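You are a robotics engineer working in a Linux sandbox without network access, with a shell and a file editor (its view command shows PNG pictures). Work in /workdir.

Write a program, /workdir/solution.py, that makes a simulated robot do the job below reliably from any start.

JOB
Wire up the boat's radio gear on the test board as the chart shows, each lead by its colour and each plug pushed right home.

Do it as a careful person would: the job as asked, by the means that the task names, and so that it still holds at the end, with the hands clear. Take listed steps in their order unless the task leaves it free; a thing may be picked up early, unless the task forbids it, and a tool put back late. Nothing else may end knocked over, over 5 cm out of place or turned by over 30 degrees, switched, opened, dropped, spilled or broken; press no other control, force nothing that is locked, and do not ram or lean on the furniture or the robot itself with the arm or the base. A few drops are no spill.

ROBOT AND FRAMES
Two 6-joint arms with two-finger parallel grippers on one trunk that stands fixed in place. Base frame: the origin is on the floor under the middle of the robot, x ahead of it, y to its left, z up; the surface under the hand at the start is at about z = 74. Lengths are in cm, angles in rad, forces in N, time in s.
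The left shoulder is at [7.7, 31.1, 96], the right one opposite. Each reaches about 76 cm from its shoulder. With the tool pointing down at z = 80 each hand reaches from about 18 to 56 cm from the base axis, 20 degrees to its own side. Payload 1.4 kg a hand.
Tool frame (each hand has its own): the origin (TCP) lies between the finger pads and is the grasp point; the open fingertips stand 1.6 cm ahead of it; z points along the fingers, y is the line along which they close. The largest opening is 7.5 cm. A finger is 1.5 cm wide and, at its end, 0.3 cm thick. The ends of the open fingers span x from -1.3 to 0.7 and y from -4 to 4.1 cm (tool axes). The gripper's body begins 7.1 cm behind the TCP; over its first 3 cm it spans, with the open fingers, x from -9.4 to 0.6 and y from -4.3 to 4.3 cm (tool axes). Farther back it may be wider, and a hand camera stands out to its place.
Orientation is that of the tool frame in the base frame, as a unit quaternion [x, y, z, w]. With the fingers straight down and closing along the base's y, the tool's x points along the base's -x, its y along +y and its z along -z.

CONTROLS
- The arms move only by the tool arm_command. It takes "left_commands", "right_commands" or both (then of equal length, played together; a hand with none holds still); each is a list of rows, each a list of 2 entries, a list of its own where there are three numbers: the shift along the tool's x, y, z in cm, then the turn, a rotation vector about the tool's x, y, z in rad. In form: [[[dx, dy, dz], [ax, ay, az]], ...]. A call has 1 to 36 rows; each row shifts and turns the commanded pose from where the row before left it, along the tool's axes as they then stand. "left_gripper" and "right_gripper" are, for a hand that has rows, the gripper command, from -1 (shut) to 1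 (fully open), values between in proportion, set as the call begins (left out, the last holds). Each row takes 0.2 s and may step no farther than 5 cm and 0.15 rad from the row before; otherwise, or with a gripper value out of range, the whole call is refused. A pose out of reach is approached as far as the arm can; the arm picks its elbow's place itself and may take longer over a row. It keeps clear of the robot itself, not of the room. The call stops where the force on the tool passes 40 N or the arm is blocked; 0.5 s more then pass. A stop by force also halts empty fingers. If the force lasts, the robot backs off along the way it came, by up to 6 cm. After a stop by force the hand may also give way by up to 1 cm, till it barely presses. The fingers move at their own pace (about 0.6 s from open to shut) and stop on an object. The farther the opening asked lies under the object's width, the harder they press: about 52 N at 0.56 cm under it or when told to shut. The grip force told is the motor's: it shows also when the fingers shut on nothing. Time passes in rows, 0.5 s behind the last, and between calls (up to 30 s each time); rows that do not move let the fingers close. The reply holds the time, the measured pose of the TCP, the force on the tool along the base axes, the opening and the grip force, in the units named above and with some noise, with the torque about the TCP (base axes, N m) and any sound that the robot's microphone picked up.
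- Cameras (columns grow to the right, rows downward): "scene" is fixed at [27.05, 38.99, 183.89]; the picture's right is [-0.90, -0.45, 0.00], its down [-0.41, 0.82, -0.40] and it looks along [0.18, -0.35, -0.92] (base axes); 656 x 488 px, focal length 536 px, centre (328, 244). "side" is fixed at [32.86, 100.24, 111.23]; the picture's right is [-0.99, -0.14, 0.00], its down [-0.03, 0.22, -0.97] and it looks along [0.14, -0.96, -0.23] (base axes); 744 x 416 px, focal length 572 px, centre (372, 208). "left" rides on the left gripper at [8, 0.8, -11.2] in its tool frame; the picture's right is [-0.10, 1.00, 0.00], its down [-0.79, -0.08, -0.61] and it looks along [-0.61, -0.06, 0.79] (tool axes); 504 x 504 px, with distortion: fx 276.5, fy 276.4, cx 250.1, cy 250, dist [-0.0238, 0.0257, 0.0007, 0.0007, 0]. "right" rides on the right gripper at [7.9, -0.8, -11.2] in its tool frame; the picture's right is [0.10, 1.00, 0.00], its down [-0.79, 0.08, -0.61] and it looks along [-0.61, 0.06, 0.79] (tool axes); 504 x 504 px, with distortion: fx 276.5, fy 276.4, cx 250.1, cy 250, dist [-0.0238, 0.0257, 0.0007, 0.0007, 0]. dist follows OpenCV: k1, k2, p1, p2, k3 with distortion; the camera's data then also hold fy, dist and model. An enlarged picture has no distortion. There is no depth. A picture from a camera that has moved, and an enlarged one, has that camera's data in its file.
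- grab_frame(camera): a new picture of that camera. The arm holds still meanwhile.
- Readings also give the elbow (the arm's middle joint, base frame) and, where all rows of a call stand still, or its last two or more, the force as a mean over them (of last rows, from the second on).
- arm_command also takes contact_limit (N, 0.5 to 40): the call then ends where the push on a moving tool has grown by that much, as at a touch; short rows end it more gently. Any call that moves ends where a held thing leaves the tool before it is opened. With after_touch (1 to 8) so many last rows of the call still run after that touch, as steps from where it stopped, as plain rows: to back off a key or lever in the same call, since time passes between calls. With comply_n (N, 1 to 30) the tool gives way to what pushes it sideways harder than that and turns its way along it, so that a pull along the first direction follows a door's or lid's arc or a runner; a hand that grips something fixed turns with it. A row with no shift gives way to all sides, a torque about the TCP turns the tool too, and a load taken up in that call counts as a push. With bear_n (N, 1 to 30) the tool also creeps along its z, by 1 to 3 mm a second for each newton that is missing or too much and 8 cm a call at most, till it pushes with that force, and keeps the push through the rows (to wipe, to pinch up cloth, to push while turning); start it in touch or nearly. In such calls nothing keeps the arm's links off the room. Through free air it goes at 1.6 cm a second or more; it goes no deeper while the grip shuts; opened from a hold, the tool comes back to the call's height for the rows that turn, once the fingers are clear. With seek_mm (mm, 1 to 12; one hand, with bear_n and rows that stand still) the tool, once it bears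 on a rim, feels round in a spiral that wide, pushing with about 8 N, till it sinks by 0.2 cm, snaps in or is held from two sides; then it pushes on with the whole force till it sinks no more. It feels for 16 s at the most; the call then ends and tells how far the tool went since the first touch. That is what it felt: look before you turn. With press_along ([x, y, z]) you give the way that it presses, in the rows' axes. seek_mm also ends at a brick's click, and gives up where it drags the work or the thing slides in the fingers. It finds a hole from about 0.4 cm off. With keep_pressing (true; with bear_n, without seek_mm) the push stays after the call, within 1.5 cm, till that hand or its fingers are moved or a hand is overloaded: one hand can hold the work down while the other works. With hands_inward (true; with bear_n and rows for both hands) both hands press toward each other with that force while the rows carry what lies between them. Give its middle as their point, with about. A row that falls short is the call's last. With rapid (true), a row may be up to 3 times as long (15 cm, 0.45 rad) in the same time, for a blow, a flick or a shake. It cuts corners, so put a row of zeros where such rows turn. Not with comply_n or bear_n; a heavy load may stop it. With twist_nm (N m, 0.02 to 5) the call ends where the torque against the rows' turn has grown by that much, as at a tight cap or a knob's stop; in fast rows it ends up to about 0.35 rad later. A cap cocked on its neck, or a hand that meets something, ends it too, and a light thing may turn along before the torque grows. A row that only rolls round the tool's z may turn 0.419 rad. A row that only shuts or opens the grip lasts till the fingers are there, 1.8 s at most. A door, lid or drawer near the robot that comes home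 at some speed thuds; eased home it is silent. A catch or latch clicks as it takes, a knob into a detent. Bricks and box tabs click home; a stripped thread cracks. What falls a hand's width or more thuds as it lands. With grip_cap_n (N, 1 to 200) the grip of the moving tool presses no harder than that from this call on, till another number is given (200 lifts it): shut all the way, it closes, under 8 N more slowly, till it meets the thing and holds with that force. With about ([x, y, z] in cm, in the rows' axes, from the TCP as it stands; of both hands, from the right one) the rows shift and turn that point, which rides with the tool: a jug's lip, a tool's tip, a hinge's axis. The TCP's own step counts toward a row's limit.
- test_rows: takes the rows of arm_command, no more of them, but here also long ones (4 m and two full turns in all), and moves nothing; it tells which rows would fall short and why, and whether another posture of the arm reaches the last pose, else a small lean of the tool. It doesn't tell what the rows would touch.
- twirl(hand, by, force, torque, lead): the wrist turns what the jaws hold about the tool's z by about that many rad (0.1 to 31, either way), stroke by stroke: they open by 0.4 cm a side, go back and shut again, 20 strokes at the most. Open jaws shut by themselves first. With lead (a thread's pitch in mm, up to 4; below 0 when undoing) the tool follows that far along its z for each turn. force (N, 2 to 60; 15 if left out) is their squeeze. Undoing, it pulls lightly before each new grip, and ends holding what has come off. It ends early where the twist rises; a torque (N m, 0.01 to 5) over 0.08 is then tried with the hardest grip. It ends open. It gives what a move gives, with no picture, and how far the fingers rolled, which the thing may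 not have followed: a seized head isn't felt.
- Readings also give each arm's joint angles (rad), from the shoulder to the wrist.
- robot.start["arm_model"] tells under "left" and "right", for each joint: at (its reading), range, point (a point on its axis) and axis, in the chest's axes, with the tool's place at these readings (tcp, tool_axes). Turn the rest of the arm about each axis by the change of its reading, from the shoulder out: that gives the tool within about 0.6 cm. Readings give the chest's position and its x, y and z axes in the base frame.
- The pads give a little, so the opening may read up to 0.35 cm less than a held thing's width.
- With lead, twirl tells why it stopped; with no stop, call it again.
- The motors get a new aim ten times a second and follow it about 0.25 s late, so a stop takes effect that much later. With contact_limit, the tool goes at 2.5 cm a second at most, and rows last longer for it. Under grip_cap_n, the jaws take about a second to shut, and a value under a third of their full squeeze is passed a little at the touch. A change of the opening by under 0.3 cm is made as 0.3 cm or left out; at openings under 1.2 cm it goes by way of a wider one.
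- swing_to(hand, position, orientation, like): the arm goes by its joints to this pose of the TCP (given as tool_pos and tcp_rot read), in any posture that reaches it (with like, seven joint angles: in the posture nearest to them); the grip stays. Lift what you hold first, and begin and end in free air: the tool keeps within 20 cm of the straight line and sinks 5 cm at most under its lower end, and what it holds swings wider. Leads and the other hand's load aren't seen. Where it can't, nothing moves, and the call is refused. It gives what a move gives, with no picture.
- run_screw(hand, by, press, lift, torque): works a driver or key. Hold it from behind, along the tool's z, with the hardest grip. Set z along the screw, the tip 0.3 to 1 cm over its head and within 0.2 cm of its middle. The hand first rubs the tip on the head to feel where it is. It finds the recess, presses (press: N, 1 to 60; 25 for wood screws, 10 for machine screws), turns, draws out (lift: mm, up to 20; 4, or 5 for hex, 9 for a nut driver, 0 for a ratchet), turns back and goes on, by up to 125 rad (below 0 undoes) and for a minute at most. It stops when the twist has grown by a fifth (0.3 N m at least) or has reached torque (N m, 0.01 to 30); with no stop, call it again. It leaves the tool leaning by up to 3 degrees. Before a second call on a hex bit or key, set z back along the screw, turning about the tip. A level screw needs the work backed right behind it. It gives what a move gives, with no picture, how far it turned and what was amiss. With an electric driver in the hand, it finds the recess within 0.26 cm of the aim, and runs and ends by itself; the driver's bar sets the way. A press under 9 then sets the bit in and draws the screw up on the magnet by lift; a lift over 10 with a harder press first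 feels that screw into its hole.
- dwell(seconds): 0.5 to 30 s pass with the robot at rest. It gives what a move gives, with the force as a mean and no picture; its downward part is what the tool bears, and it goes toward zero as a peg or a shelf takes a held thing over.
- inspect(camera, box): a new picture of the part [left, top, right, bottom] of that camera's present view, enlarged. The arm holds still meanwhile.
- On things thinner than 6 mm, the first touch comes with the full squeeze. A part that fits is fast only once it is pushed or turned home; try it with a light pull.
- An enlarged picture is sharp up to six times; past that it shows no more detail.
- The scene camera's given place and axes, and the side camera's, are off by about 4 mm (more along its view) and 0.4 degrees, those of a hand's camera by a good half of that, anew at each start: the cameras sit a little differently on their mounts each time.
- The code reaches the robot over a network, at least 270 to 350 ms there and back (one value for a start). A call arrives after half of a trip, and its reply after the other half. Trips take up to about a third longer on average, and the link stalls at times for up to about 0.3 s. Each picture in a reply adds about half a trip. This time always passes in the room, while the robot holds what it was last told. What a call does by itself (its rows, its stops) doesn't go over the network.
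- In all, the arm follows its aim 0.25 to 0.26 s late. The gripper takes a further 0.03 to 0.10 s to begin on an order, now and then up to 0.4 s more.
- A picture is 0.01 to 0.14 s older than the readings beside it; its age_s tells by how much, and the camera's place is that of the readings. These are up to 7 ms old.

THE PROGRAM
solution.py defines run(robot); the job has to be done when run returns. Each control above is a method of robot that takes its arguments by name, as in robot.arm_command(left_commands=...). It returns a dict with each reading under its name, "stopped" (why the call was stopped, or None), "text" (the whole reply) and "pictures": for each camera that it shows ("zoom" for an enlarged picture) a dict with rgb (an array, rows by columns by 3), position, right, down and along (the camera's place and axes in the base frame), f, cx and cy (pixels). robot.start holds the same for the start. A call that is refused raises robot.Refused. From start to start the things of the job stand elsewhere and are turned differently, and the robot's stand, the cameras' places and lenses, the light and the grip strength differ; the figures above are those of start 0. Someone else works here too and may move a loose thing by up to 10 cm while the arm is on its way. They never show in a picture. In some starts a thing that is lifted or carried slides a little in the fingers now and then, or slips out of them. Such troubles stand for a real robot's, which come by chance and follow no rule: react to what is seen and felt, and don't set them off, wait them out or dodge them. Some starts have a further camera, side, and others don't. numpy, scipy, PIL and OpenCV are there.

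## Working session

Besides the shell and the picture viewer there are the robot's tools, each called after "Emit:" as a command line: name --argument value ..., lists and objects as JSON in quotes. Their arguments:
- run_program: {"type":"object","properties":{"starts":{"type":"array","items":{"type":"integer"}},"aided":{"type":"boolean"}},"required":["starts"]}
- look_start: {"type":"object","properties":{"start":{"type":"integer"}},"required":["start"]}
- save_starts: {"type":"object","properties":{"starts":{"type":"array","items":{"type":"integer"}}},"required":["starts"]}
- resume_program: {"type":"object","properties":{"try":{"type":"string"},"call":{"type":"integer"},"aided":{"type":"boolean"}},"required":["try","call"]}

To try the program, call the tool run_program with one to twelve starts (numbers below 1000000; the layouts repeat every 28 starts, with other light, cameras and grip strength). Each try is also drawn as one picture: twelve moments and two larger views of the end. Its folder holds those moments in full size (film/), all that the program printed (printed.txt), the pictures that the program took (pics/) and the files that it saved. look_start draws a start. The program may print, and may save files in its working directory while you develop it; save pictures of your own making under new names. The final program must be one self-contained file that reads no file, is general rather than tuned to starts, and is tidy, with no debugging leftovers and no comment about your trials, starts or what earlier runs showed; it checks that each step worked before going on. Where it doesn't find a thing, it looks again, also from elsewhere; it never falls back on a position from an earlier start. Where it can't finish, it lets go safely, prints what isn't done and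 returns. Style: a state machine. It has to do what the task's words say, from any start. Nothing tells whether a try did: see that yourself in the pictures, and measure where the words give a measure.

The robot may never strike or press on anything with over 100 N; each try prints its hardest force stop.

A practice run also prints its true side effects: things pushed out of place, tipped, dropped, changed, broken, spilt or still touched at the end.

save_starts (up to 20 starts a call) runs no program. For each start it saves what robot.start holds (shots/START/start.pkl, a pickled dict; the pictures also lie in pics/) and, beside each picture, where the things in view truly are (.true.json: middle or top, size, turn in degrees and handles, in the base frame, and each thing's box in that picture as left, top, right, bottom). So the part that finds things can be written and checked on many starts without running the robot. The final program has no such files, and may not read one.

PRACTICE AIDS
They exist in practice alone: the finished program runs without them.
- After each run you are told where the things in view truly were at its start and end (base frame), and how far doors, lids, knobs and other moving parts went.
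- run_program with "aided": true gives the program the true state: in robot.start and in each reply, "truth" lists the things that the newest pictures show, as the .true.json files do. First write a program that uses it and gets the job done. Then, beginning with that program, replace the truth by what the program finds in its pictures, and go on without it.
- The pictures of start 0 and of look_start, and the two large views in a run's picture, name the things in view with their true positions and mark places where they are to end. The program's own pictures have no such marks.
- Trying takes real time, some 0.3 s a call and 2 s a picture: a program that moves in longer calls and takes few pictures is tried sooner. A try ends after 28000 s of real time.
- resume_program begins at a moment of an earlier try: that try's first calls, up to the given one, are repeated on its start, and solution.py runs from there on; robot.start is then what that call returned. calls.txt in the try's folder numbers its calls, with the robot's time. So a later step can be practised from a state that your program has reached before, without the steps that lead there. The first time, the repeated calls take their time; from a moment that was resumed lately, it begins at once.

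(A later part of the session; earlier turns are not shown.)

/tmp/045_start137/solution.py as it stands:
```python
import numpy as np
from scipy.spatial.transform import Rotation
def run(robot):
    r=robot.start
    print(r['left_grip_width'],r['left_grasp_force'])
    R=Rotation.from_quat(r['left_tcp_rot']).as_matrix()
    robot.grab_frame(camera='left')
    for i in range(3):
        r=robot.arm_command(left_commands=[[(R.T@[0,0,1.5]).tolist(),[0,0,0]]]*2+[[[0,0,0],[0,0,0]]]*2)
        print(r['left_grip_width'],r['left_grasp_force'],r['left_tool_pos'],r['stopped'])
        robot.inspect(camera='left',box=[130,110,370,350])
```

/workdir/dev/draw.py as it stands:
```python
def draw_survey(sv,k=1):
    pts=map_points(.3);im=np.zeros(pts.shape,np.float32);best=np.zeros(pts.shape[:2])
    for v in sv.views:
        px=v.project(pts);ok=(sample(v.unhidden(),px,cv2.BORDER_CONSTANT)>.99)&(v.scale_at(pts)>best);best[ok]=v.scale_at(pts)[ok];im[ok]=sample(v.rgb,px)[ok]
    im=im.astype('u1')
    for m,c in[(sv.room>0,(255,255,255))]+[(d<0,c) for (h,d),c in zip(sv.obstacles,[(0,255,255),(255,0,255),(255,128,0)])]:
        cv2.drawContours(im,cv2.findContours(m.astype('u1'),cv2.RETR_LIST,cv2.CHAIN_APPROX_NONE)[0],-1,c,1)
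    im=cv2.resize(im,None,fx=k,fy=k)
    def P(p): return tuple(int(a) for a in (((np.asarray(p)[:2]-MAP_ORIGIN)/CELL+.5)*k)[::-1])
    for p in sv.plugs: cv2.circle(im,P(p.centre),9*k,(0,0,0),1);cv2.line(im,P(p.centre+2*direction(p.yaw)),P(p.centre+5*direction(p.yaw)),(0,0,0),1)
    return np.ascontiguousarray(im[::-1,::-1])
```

```bash
cd /workdir && wc -l src/*.py && cat build.sh && ls
```

```text
   186 src/a_geometry.py
   642 src/b_vision.py
   208 src/c_arms.py
   456 src/d_plan.py
   517 src/e_job.py
  2009 total
#!/bin/bash
# build.sh [final] | [RESUME_PKL]
cd /workdir
if [ "$1" = final ]; then cat src/*.py | grep -v '# dev$' > solution.py
else (cat src/*.py; echo "DEV_RESUME='$1'; DEV_FULL=${FULL:-False}; DEV_PEEK=${PEEK:-False}"; cat dev/draw.py dev/wrap.py $EXTRA) > solution.py; fi
python -m py_compile solution.py
__pycache__
build.sh
dev
pics
runs
shots
solution.py
src
start0
v
```

```bash
cd /workdir && cat src/e_job.py
```

```text
# ---------------------------------------------------------------------------- the job
LOOKOUTS = [(-21, 24, 27), (-21, 15, 29), (-17, 31, 29), (-24, 9, 30)]      # of the left hand
RAISED_SPANS = (10, 10, 7, 7, 4)      # of a seated plug's cord that the hands keep away from; less
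#                                       with each look that shows nothing to do
DISPLACEMENTS = (0.75, 1.2)           # as pictures show them: of a plug that may be out; that is
MOST_ROUNDS = 45
FAIR_COST = 4.0       # a plug that is more awkward to take than this is laid out anew first
PLUG_WIDTHS = (0.85, 1.3)         # what the opening reads with a plug alone in the fingers
CORD_WIDTHS = (-np.inf, 0.45)     # and with a cord
PUSH_FORCES = (15, 18, 21, 24, 27)
HOLD_FORCE = 22
PUSH_ROWS = np.arange(33)         # one push: both forces rise and fall within a single call
PUSH_RAMP = np.interp(PUSH_ROWS, (0, 4, 11, 25, 32), (0, 0.2, 1, 1, 0))[:, None]
HOLD_RAMP = np.interp(PUSH_ROWS, (0, 7, 26, 32), (0, 1, 1, 0))[:, None]
MOST_STRAIN = 18.0    # how far the steadying hand may be aimed beyond the board's top
MOST_TOWING_LAG = 3.5     # a hand that trails its aim by more than this is held back by the lead
MOST_PEELING_LAG = 11.0
SLACK_LAG = 2.5
AIM_OFFSETS = [(0, 0.25), (0, 0.5), (0.25, 0.35), (-0.25, 0.35), (0, 0)]   # y and z


class Job:
    """The state machine. Each state is a method that returns the next state:

    look_over -> choose -> hover -> descend -> take -> lay_down -> look_over, or
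    take -> carry -> sight_board -> steady_board -> approach -> line_up -> push_home -> let_go
    -> look_over. A setback in any state leads to recover. After the last plug, or the sound of
    one coming out, check_plugs leads to finish or to look_over.
    """

    def __init__(self, robot):
        self.rig = Rig(robot)
        self.seated = {}          # socket: colour of the plug that is home in it
        self.survey = None
        self.task = None
        self.carrying = False
        self.hold = None          # the held plug's frame in the hand's
        self.holding = None       # the pose of the hand that steadies the board
        self.firmness = 1.0       # the share of its full press that this hand can give
        self.socket = None        # where the socket was last sighted
        self.lag = 0.0
        self.misses = 0           # of the held plug
        self.stumbles = 0         # since the last look over the table
        self.blind_looks = 0      # that showed nothing to do, in a row
        self.rounds = 0
        self.partings = 0
        self.origin = None        # where what the hand holds was taken from
        self.tried = []           # all tasks so far
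        self.efforts = dict.fromkeys(CHART, 0)    # tasks since a lead's last plug went home

    def run(self, state=None):
        state = state or self.look_over
        while state:
            dev_state(self, state)  # dev
            try:
                state = state()
            except Setback as setback:
                print(f'{state.__name__}: {setback}')
                self.stumbles += 1
                state = (None if state == self.finish else
                         self.recover if self.stumbles < 6 else self.finish)
        self.report()

    def report(self):
        missing = [f'{colour} ({sum(socket not in self.seated for socket in sockets)} not home)'
                   for colour, sockets in CHART.items() if not set(sockets) <= set(self.seated)]
        print('Not done: ' + ', '.join(missing) if missing else 'All eight plugs are home.')

    @property
    def arm(self):
        return self.task.grip.arm

    @property
    def helper(self):
        return self.rig.other(self.arm)

    # ------------------------------------------------------------------------ looking
    def park(self, arm):
        sign, board = SIDES[arm.side], self.rig.board
        aside = sign * max(34, 35 + sign * board[1, 3])
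        arm.swing(inverse(board) @ hand_pose([28, aside, 101], 0, rad(15)))

    def view_of_board(self, arm):
        view = arm.look()
        expected = view.tool
        share = fit_board(view, expected, 1) if self.survey else 0
        if share < 0.65:
            view.tool = expected
            search_board(view, 16, 0.35)
            share = fit_board(view, view.tool, 3)
        dev('view', arm.side, share)  # dev
        if share < 0.55:
            raise Setback('the board does not show')
        return view

    def views_from(self, place, yaw, pitch):
        """The board as the left hand sees it from this pose, and the right from the mirrored."""
        arms = self.rig.arms
        for arm in sorted(arms, key=lambda arm: SIDES[arm.side] * arm.pose[1, 3]):
            sign = SIDES[arm.side]
            arm.swing(hand_pose(np.multiply(place, [1, sign, 1]), yaw * sign, pitch))
            arm.opening = 0
        self.rig.play({arm: [arm.aim] * 4 for arm in arms})
        return [self.view_of_board(arm) for arm in arms]

    def check_plugs(self):
        """Looks from both sides whether the seated plugs are still home; where one was heard to
        come out, a small displacement is enough to tell which."""
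        pops, self.rig.heard, self.task = self.rig.heard.count('pop'), '', None
        views = self.views_from((-21, 17, 27), rad(-20), rad(28))
        shifts = {socket: displacement(views, seated_plug(colour, socket))
                  for socket, colour in self.seated.items()}
        for rank, socket in enumerate(sorted(shifts, key=shifts.get, reverse=True)):
            if shifts[socket] > DISPLACEMENTS[rank >= pops]:
                print(f'check_plugs: a {self.seated.pop(socket)} plug has come out')
        return self.finish if len(self.seated) == 2 * len(CHART) else self.look_over

    def look_over(self):
        """Looks at the board and the table with both hands."""
        rig = self.rig
        if 'pop' in rig.heard:
            return self.check_plugs
        place = LOOKOUTS[(self.blind_looks + max(0, self.stumbles - 1)) % len(LOOKOUTS)]
        views = self.views_from(place, 0, rad(15))

        def misfit(board):
            skews = [inverse(arm.reading) @ on_table(*board) @ view.tool
                     for arm, view in zip(rig.arms, views)]
            return np.concatenate([np.r_[(apply(skew, SKEW_PIVOT) - SKEW_PIVOT) / 0.5,
                                         rotation_of(skew) / 0.05] for skew in skews])

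        rig.board = on_table(*best_fit(misfit, [*rig.board[:2, 3], 0]))
        for arm, view in zip(rig.arms, views):
            arm.believe(view.tool)
        rig.walls.append(find_wall(views[1], rig.board))
        rig.wall = np.median(rig.walls)
        span = RAISED_SPANS[min(self.blind_looks, len(RAISED_SPANS) - 1)]
        self.survey = Survey(views, self.seated, rig.board, rig.wall, self.survey, span)
        self.seated, self.stumbles, self.task = dict(self.survey.seated), 0, None
        dev_survey(self)  # dev
        return self.choose

    def choose(self):
        """Picks the next task, lead by lead; a lead that gives trouble waits for the others.
        The long yellow lead is drawn aside first, so that it and the blue one do not get
        under each other's loops; blue goes before green if it lies where green is laid out."""
        self.rounds += 1
        if len(self.seated) == 2 * len(CHART) or self.rounds > MOST_ROUNDS:
            return self.finish
        if self.partings < 3:
            self.task = Lead(self.survey, self.rig, 'yellow').parting_task()
            if self.task:
                dev_task(self.task)  # dev
                self.partings += 1
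                return self.hover
        order = ['green', 'blue', 'yellow', 'red']
        if any(plug.colour == 'blue' and plug.centre[1] > 3 for plug in self.survey.plugs):
            order[:2] = 'blue', 'green'
        for colour in sorted(order, key=lambda colour: self.efforts[colour] // 4):
            if not set(CHART[colour]) <= set(self.seated):
                self.task = Lead(self.survey, self.rig, colour).next_task(
                    FAIR_COST + 1.5 * self.efforts[colour], self.tried)
                if self.task:
                    dev_task(self.task)  # dev
                    self.tried.append(self.task)
                    self.efforts[colour] += 1
                    self.blind_looks = 0
                    return self.hover
        self.blind_looks += 1
        return self.look_over if self.blind_looks < 2 * len(LOOKOUTS) else self.finish

    # ------------------------------------------------------------------------ taking
    def find_below(self):
        """Where the piece lies that the hand hovers over; its height may be misjudged too."""
        piece = self.task.piece
        view = self.arm.look([piece.centre + UP * 0.8], 6)
        if piece.remainder:
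            found = find_cord(view, piece)
            if found:
                return found
            raise Setback(f'the {piece.colour} cord is not where it was')
        offsets, fits = np.arange(-3, 3.1, 0.2), []
        for height in (0, 1.2, -1.2, 2.4):
            places = piece.centre + np.array([[x, y, height] for x in offsets for y in offsets])
            for found in find_plugs(view, piece.colour, places)[:2]:
                state, share = fit_plug(view, piece.colour, np.r_[found.centre, found.yaw, 0],
                                        np.array([1, 1, 0.5, 0.3, 0.05]))
                if abs(wrap(state[3] - piece.yaw)) < 0.7:
                    fits.append((share, state))
            if fits and max(share for share, _ in fits) > 0.7:
                break
        share, state = max(fits, key=lambda fit: fit[0], default=(0, None))
        dev('hover', share, share and state[:3] - piece.centre, share and np.degrees([wrap(state[3] - piece.yaw), state[4]]))  # dev
        if share < 0.35:
            raise Setback(f'the {piece.colour} plug is not where it was')
        dip = np.clip(-1.3 * (state[4] + 0.04), 0, 0.5)
        return Plug(piece.colour, state[:3], state[3], dip=dip)

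    def hover(self):
        """Brings the open hand over the piece, and finds it anew from there."""
        arm, task = self.arm, self.task
        self.park(self.helper)
        goal = task.goal
        arm.swing(lifted(goal, 16))
        arm.opening = task.grip.opening
        arm.move(lifted(goal, HOVER + 2))
        self.lag = arm.lag_at(lifted(goal, HOVER + 2))
        arm.move(lifted(goal, HOVER), step=1, lag=self.lag)
        task.piece = self.find_below()
        task.grip = task.grip.adapted(task.piece)
        return self.descend

    def descend(self):
        """Settles the fingers just above the piece, then lowers them till they feel the table."""
        arm, goal = self.arm, self.task.goal
        for run in range(4):
            arm.move(lifted(goal, HOVER), lifted(goal, 1.8), step=1, lag=self.lag)
            self.lag = self.lag + arm.lag_at(lifted(goal, 1.8))
            error = np.linalg.norm((arm.pose - lifted(goal, 1.8))[:3, 3])
            dev('above', arm.pose[:3, 3] - lifted(goal, 1.8)[:3, 3])  # dev
            if error < 0.3 + 0.05 * run:
                break
        if error > 1:
            raise Setback('the hand does not get to the plug')
        aim, firm = goal, 6 if self.task.piece.remainder else 3
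        for depth in (0.7, 1.3, 1.9, 2.5):
            dab = [lifted(aim, height - depth) for height in (0, 0, 0.4)]
            arm.move(*dab, step=0.5, lag=self.lag)
            dev('down', arm.pose[:3, 3] - goal[:3, 3], self.rig.reply[arm.side + '_contact_force'])  # dev
            error = (arm.pose - goal)[:3, 3]
            if arm.support > (firm if error[2] > 0.35 - depth else 8):
                break
            aim = frame(error * [-0.6, -0.6, 0]) @ aim
        return self.take

    def take(self):
        """Shuts the fingers, lifts a little, and checks what they hold."""
        arm, piece, grip, goal = self.arm, self.task.piece, self.task.grip, self.task.goal
        try:
            arm.set_opening(0)
        except Stop:
            arm.set_opening(0)
        dev('shut', arm.pose[:3, 3] - goal[:3, 3], arm.width)  # dev
        least, most = CORD_WIDTHS if piece.remainder else PLUG_WIDTHS
        if arm.width < most:
            self.carrying = True
            self.origin = replace(piece, yaw=piece.yaw + grip.twist)
            arm.move(lifted(goal, 4), step=1.5, lag=self.lag)
        if not least < arm.width < most:
            raise Setback(f'the fingers have not got it alone (opening {arm.width} cm)')
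        if piece.remainder and not self.holds_cord():
            raise Setback('the cord does not show between the fingers')
        if self.task.spot:
            return self.lay_down
        self.hold = inverse(grip.pose(np.zeros(3), 0))
        if not self.check_hold():
            raise Setback('the plug does not show between the fingers')
        return self.carry

    def holds_cord(self):
        """The pads give by about as much as a cord is thick, so only a picture tells."""
        return shows_held_cord(self.arm.look([self.arm.pose[:3, 3]], 4), self.task.piece.colour)

    @property
    def held_ends(self):
        """Where the two ends of the held plug are."""
        return apply(self.arm.pose @ self.hold, [-1.6 * EX, 2.2 * EX])

    def check_hold(self, view=None):
        """Measures how the plug sits in the fingers, and whether it can be plugged so.
        False if the picture does not tell."""
        arm, grip = self.arm, self.task.grip
        if not PLUG_WIDTHS[0] < arm.width < PLUG_WIDTHS[1]:
            raise Setback(f'the fingers do not hold the plug alone (opening {arm.width} cm)')
        view = view or arm.look(self.held_ends, 1.2)
        pose, view.tool = view.tool, grip.pose(np.zeros(3), 0)
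        last = view.tool @ self.hold
        start = np.r_[last[:3, 3], np.arctan2(last[1, 0], last[0, 0]), np.arcsin(last[2, 0])]
        state, share = fit_plug(view, self.task.piece.colour, np.zeros(5),
                                np.array([0.6, 0.15, 0.2, 0.08, 0.15]), start, held=True)
        dev('hold', state[:3], np.degrees(state[3:]), share, arm.width)  # dev
        hold, view.tool = inverse(view.tool) @ plug_frame(state), pose
        if share < 0.35:
            return False
        if not (2.5 * max(0, state[4] - 0.05) - 0.72 < state[0] < 1.0 and -0.22 < state[4] < 0.33):
            raise Setback('the plug sits badly in the fingers')
        self.hold = hold
        return True

    def lay_down(self):
        """Carries what the hand holds to its spot, and lets go of it on the table."""
        arm, task = self.arm, self.task
        poses = route(task.grip, task.piece, task.spot, task.summits)
        if len(task.summits) > 1:
            arm.tow(poses[:2], MOST_PEELING_LAG)
            arm.tow([frame([3, 0, 12]) @ poses[1]], MOST_PEELING_LAG, least_lag=SLACK_LAG)
            poses = poses[2:]
        arm.tow(poses, MOST_TOWING_LAG)
        goal, lag = task.grip.pose(task.spot.centre, task.spot.yaw), arm.lag_at(poses[-1])
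        arm.move(lifted(goal, 1.5), lifted(goal, -0.8), step=(1.5, 0.5), lag=lag)
        dev('laid', arm.pose[:3, 3] - goal[:3, 3], arm.width, self.rig.reply[arm.side + '_contact_force'])  # dev
        if np.linalg.norm((arm.pose - goal)[:3, 3]) > 4:
            raise Setback('the hand does not get to the spot')
        arm.set_opening(2.8)
        self.carrying = False
        arm.move(lifted(goal, 3), lifted(goal, 15), step=(1, 3), lag=lag, rest=0)
        return self.look_over

    # ------------------------------------------------------------------------ plugging
    @property
    def pin(self):
        """The tip of the held plug's pin, in the hand's frame."""
        return apply(self.hold, EX * (BODY_LENGTH / 2 + PIN_LENGTH[self.task.piece.colour]))

    def facing(self, point):
        """The hand's pose that has the pin's tip at a point and square to the board."""
        upright = hand_pose(np.zeros(3), 0, self.task.grip.pitch)
        axis = upright[:3, :3] @ self.hold[:3, 0]
        return frame(point) @ turned(np.cross(axis, EX)) @ upright @ frame(-self.pin)

    def carry(self):
        """Lifts the plug over the other leads to before its socket."""
        arm = self.arm
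        gate = self.facing([-GATE_GAP, self.task.socket, CARRY_HEIGHT])
        high = lifted(arm.pose, CARRY_HEIGHT - apply(arm.pose, self.pin)[2])
        arm.move(high, frame(EX * min(0, -8 - high[0, 3])) @ high, gate, rest=3)
        return self.sight_board

    def sight_board(self):
        """Measures anew, in this posture, where the hand is before the board."""
        view = self.arm.look()
        share = refit_board(view, 0.5)
        dev('gate', share, view.tool[:3, 3] - self.arm.pose[:3, 3], np.degrees(rotation_of(view.tool @ inverse(self.arm.pose))))  # dev
        if share < 0.35:
            raise Setback('the board is not where it was')
        self.arm.believe(view.tool)
        self.check_hold()
        return self.steady_board

    def steady_board(self):
        """Sets the other hand's shut fingers on the board."""
        helper = self.helper
        self.holding = holding_pose(self.survey, helper, self.task.socket)
        helper.swing(lifted(self.holding, 11))
        helper.move(lifted(self.holding, 4), step=2)
        helper.move(lifted(self.holding, -0.7), step=1, lag=helper.lag_at(lifted(self.holding, 4)))
        dev('holder', apply(helper.pose, FINGER_HEEL) - apply(self.holding, FINGER_HEEL), apply(self.holding, FINGER_HEEL))  # dev
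        self.socket, self.lag = socket_point(self.task.socket), 0.0
        self.misses, self.firmness = 0, 1.0
        return self.approach

    def pin_offset(self):
        return apply(self.arm.pose, self.pin) - self.socket

    def sight_socket(self, span):
        """Measures the plug in the fingers and the socket's ring in one picture."""
        points = [*self.held_ends, self.socket - UP * span, self.socket + UP * span]
        view = self.arm.look(points, 1.2 + span / 2)
        self.check_hold(view)
        guess = search_ring(view, self.socket, span) if span else self.socket
        centre, share = fit_ring(view, guess)
        dev('ring', centre - socket_point(self.task.socket), share)  # dev
        if share > 0.27:
            self.socket = centre
        return share

    def approach(self):
        """Brings the pin before its socket, so that the ring shows between the fingers."""
        rise = (self.task.grip.pose(np.zeros(3), 0) @ self.hold)[2, 0]
        aside = [-RUN_UP_GAP, 0.3 * self.arm.camera_mount[1, 3], 3 * min(0, rise) - 0.1]
        for span, least in ((0.9, 0.5), (0.9, 0.45), (1.4, 0.4), (0.9, 0.3)):
            goal = self.facing(self.socket + aside)
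            self.arm.move(frame(-EX * 1.5) @ goal, goal, step=(1.5, 0.5), lag=self.lag)
            self.lag = self.lag + self.arm.lag_at(goal)
            dev('first', self.pin_offset())  # dev
            if self.sight_socket(span) > least:
                return self.line_up
        raise Setback('the socket does not show')

    @property
    def target(self):
        return self.socket + np.r_[0, AIM_OFFSETS[self.misses]]

    def line_up(self):
        """Runs the pin up to the socket, again and again, until it comes to rest before it."""
        arm, sighted = self.arm, False
        for run in range(10):
            goal = self.facing(self.target - EX * READY_GAP)
            start = frame(EX * (READY_GAP - RUN_UP_GAP)) @ goal
            arm.move(start, goal, step=(0.7, 0.3), lag=self.lag)
            self.lag = self.lag + arm.lag_at(goal) * (0.9 if run < 2 else 0.6)
            if not sighted and np.linalg.norm((apply(arm.pose, self.pin) - self.target)[1:]) < 0.3:
                self.sight_socket(0)
                sighted = True
            error = apply(arm.pose, self.pin) - self.target
            dev('run', error)  # dev
            if sighted and np.linalg.norm(error[1:]) < 0.12 + 0.003 * run ** 2 + 0.005 * run:
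                return self.push_home
        raise Setback('the pin does not come to rest before its socket')

    def bearing(self):
        """What to add to the steadying hand's aim so that it bears on the board."""
        helper, heading = self.helper, unit(self.holding[:3, 2] * [1, 1, 0])
        force = HOLD_FORCE * (-UP - 0.2 * heading - 0.1 * EX)
        press = helper.push(self.holding, FINGER_HEEL, force)
        for share in np.linspace(1, 0.4, 13):
            aim = tool_pose(helper.side, helper.aim + share * press)
            if (np.linalg.norm((aim - helper.reading)[:3, 3]) < MOST_STRAIN
                    and helper.room_before_stand(aim) > 0.5):
                break
        return share * press

    def rocking(self, tip):
        """What to add to the aim, row by row, to rock the hand about the pin's tip, mostly
        nose up, so that the pin does not jam as the soft wrist gives."""
        goal = self.facing(tip)
        turns = [rad([0, -3 - 3.5 * np.sin(phase), 2 * np.cos(phase)])
                 for phase in (PUSH_ROWS - 8) * np.pi / 4]
        aims = [self.arm.solve(frame(tip) @ turned(turn) @ frame(-tip) @ goal) for turn in turns]
        return np.array(aims) - self.arm.solve(goal)

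    def push_home(self):
        """Pushes, harder each time, while the other hand bears on the board, till it snaps."""
        arm, helper, colour = self.arm, self.helper, self.task.piece.colour
        tip = self.target + EX * 0.6
        goal, ready = self.facing(tip), self.facing(self.target - EX * READY_GAP)
        arm.move(goal, step=0.25, lag=arm.aim - arm.solve(ready), rest=0)
        inside, steadying, press, rocking = arm.aim, helper.aim, self.bearing(), self.rocking(tip)
        for force in PUSH_FORCES:
            earlier = len(self.rig.heard)
            pushes = PUSH_RAMP * (rocking + arm.push(goal, self.pin, (EX - 0.1 * UP) * force))
            presses = HOLD_RAMP * press * self.firmness
            try:
                self.rig.play({arm: list(inside + pushes), helper: list(steadying + presses)})
            except Stop as stop:
                self.rig.play({arm: [inside], helper: [steadying]})
                if helper.side in str(stop):
                    self.firmness *= 0.8
            dev('push', force, self.pin_offset(), self.rig.heard[earlier:], apply(helper.pose, FINGER_HEEL) - apply(self.holding, FINGER_HEEL))  # dev
            if any(sound in self.rig.heard[earlier:] for sound in ('snap', 'click')):
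                self.seated[self.task.socket], self.efforts[colour] = colour, 0
                return self.let_go
            depth, *astray = self.pin_offset()
            if apply(helper.pose, FINGER_HEEL)[0] < 0.6:
                raise Setback('the steadying hand has slipped')
            if depth > PIN_LENGTH[colour] + 0.6:
                raise Setback('the board gives way')
            if depth < -0.5:
                sight = self.socket - apply(arm.pose, arm.camera_mount[:3, 3])
                self.socket = self.socket + sight * (depth + 0.2) / sight[0]
            if depth < 0.35 or np.linalg.norm(astray) > 0.8:
                break
        self.misses += 1
        if self.misses == len(AIM_OFFSETS):
            raise Setback(f'the {colour} plug does not go home')
        return self.approach

    def let_go(self):
        """Opens the fingers round the seated plug and lifts both hands off."""
        arm, pose = self.arm, self.arm.pose
        arm.move(pose, lag=self.lag, rest=0)
        arm.set_opening(2.6)
        self.carrying = False
        arm.move(frame([-0.6, 0, 3]) @ pose, frame([-4, 0, 15]) @ pose, step=(1, 3), lag=self.lag,
                 rest=0)
        self.helper.move(lifted(self.holding, 11), rest=0)
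        self.holding = None
        return self.check_plugs if len(self.seated) == 2 * len(CHART) else self.look_over

    # ------------------------------------------------------------------------ setbacks
    def back_off(self, arm, height):
        """Draws a hand back from the board's face, and lifts it."""
        pose = arm.pose
        if -7 < pose[0, 3] < 0.5 and abs(pose[1, 3]) < 27 and pose[2, 3] < SOCKET_HEIGHT + 3:
            pose = frame(EX * (-7 - pose[0, 3])) @ pose
        arm.move(pose, lifted(pose, max(0, height - pose[2, 3])), step=(1, 2.5))

    def recover(self):
        """Brings the hands clear; what a hand still holds is laid down in the open."""
        task = self.task
        self.carrying = (self.carrying and self.stumbles < 4
                         and (self.arm.width > 0.05 or task.piece.remainder and self.holds_cord()))
        if self.carrying:
            self.back_off(self.arm, 6)
        elif task:
            self.arm.set_opening(2.8)
            self.back_off(self.arm, 16)
        if self.holding is not None:
            self.holding = None
            self.back_off(self.helper, 18)
            self.park(self.helper)
        if not self.carrying:
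            return self.look_over
        grip = replace(task.grip, twist=0.0)
        held = self.arm.pose @ inverse(grip.pose(np.zeros(3), 0))
        piece = Plug(task.piece.colour, np.r_[held[:2, 3], BODY_RADIUS],
                     np.arctan2(held[1, 0], held[0, 0]))
        lead = Lead(self.survey, self.rig, piece.colour)
        plan = not task.spot and lead.laying_task(piece, grip, lead.far_end(task.piece))
        spot = plan.spot if plan else piece if task.spot is self.origin else self.origin
        self.task = Task(piece, grip, 0, spot=spot)
        dev_task(self.task)  # dev
        return self.lay_down

    def finish(self):
        """Leaves both hands empty and clear of the board."""
        for arm in self.rig.arms:
            if arm.width > 0.1:
                arm.set_opening(2.8)
            self.back_off(arm, 16)
            self.park(arm)


def run(robot):
    Job(robot).run()
```

```bash
cd /workdir && grep -n "def displacement" -A42 src/b_vision.py; cat /tmp/seat2.py; ls runs | tail -12; ls runs/050_start172 | head -20
```

```text
547:def displacement(views, plug):
548-    """How far the views show a seated plug's nose from its socket; infinite if none shows it."""
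549-    socket, sightings = plug.centre + EX * BODY_LENGTH / 2, []
550-    for view in views:
551-        state, share = fit_plug(view, plug.colour, np.r_[plug.centre, 0, 0],
552-                                np.array([1, 1, 1, 0.3, 0.3]))
553-        dev('seat fit', plug.centre[1], share, state - np.r_[plug.centre, 0, 0])  # dev
554-        if share > 0.35:
555-            sightings.append((view, view.project(apply(plug_frame(state), EX * BODY_LENGTH / 2))))
556-    if not sightings:
557-        return np.inf
558-    shift = best_fit(lambda shift: np.concatenate(
559-        [view.project(socket + shift) - pixel for view, pixel in sightings] + [shift / 2]),
560-        np.zeros(3))
561-    dev('seat', plug.centre[1], shift, np.linalg.norm(shift))  # dev
562-    return np.linalg.norm(shift)
563-
564-
565-def find_cord(view, piece):
566-    """The stretch of cord nearest to where this one is expected; None if there is none."""
567-    mask = view.lead_mask(piece.colour) * view.unhidden()
568-    offsets, turns = np.arange(-2.5, 2.51, 0.05), np.arange(-0.5, 0.51, 0.05)
569-    centres = piece.centre + np.outer(offsets, direction(piece.yaw + np.pi / 2))
570-    scores = np.array([sample(mask, view.project(
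571-        centres[:, None] - UP * (BODY_RADIUS - CORD_RADIUS)
572-        + np.outer(np.linspace(-1.5, 1.5, 15), direction(piece.yaw + turn))),
573-        cv2.BORDER_CONSTANT).mean(1) for turn in turns])
574-    scores = ndimage.gaussian_filter(scores, 1.5) - 0.04 * abs(offsets)
575-    turn, offset = np.unravel_index(scores.argmax(), scores.shape)
576-    if scores.max() > 0.4:
577-        return replace(piece, centre=centres[offset], yaw=piece.yaw + turns[turn])
578-
579-
580-def shows_held_cord(view, colour):
581-    """Whether a cord of this colour comes out from between the shut fingers."""
582-    points = np.array([[[1.0, y, z] for y in np.arange(-0.5, 0.51, 0.1)]
583-                       for z in np.arange(-1.5, 2.1, 0.1)])
584-    return sample(view.lead_mask(colour), view.project(apply(view.tool, points))).max() > 0.5
585-
586-
587-def search_ring(view, guess, span):
588-    """Where, within `span` of the guess, the board's face looks most like a socket's ring."""
589-    offsets = np.arange(-span - 0.85, span + 0.86, 0.05)
import sys;sys.path.insert(0,'/workdir/dev')
from plan2 import *
from plan2 import G
from tile import tile
ims=[]
for d in sorted(glob.glob('/workdir/runs/047*'))[4:8]:
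    run=d.split('/')[-1];log=load(run)
    c=max(int(re.findall(r'(\d+).pkl',f)[0]) for f in glob.glob(d+'/state*.pkl'))
    job=surveyed(run,c,log)
    for so in (12.0,5.8,0.8,-4.2,-13.05):
        p=seated_plug(job.seated[so],so);w=np.r_[p.centre,0,0];F=[]
        for v in job.survey.views:
            st,sh=fit_plug(v,p.colour,w,np.array([1,1,1,.3,.3]));F.append(v.project(apply(plug_frame(st),[EX*1.35,-EX*1.35])))
            if run.endswith('159') and so in(12.0,0.8,-13.05):
                px=v.project(p.centre).astype(int);im=cv2.resize(v.rgb[max(0,px[1]-25):px[1]+25,max(0,px[0]-25):px[0]+25],None,fx=8,fy=8,interpolation=cv2.INTER_CUBIC).clip(0,255).astype(np.uint8)
                o=np.array([max(0,px[0]-25),max(0,px[1]-25)])
                for s,col in((w,(255,255,255)),(st,(255,0,255))):
                    for q in plug_outline(v,s)[1]: cv2.circle(im,tuple(((q-o+.5)*8).astype(int).tolist()),1,col,-1)
                ims.append(im)
        X=[best_fit(lambda x:np.concatenate([v.project(x)-f[k] for v,f in zip(job.survey.views,F)]),p.centre)-(p.centre+EX*1.35*(1-2*k)) for k in(0,1)]
        print(run[-3:],so,'nose',X[0],'tail',X[1])
    del log
tile(ims,'/workdir/v/t.png',3,size=400)
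048_start153
048_start154
048_start171
049_start12
049_start153
049_start154
049_start171
049_start172
049_start21
049_start26
049_start7
050_start172
calls.txt
dev.txt
film
film.png
log.pkl
map00.png
map01.png
map02.png
map03.png
map04.png
map05.png
map06.png
map07.png
map08.png
map09.png
map10.png
map11.png
map12.png
map13.png
map14.png
```

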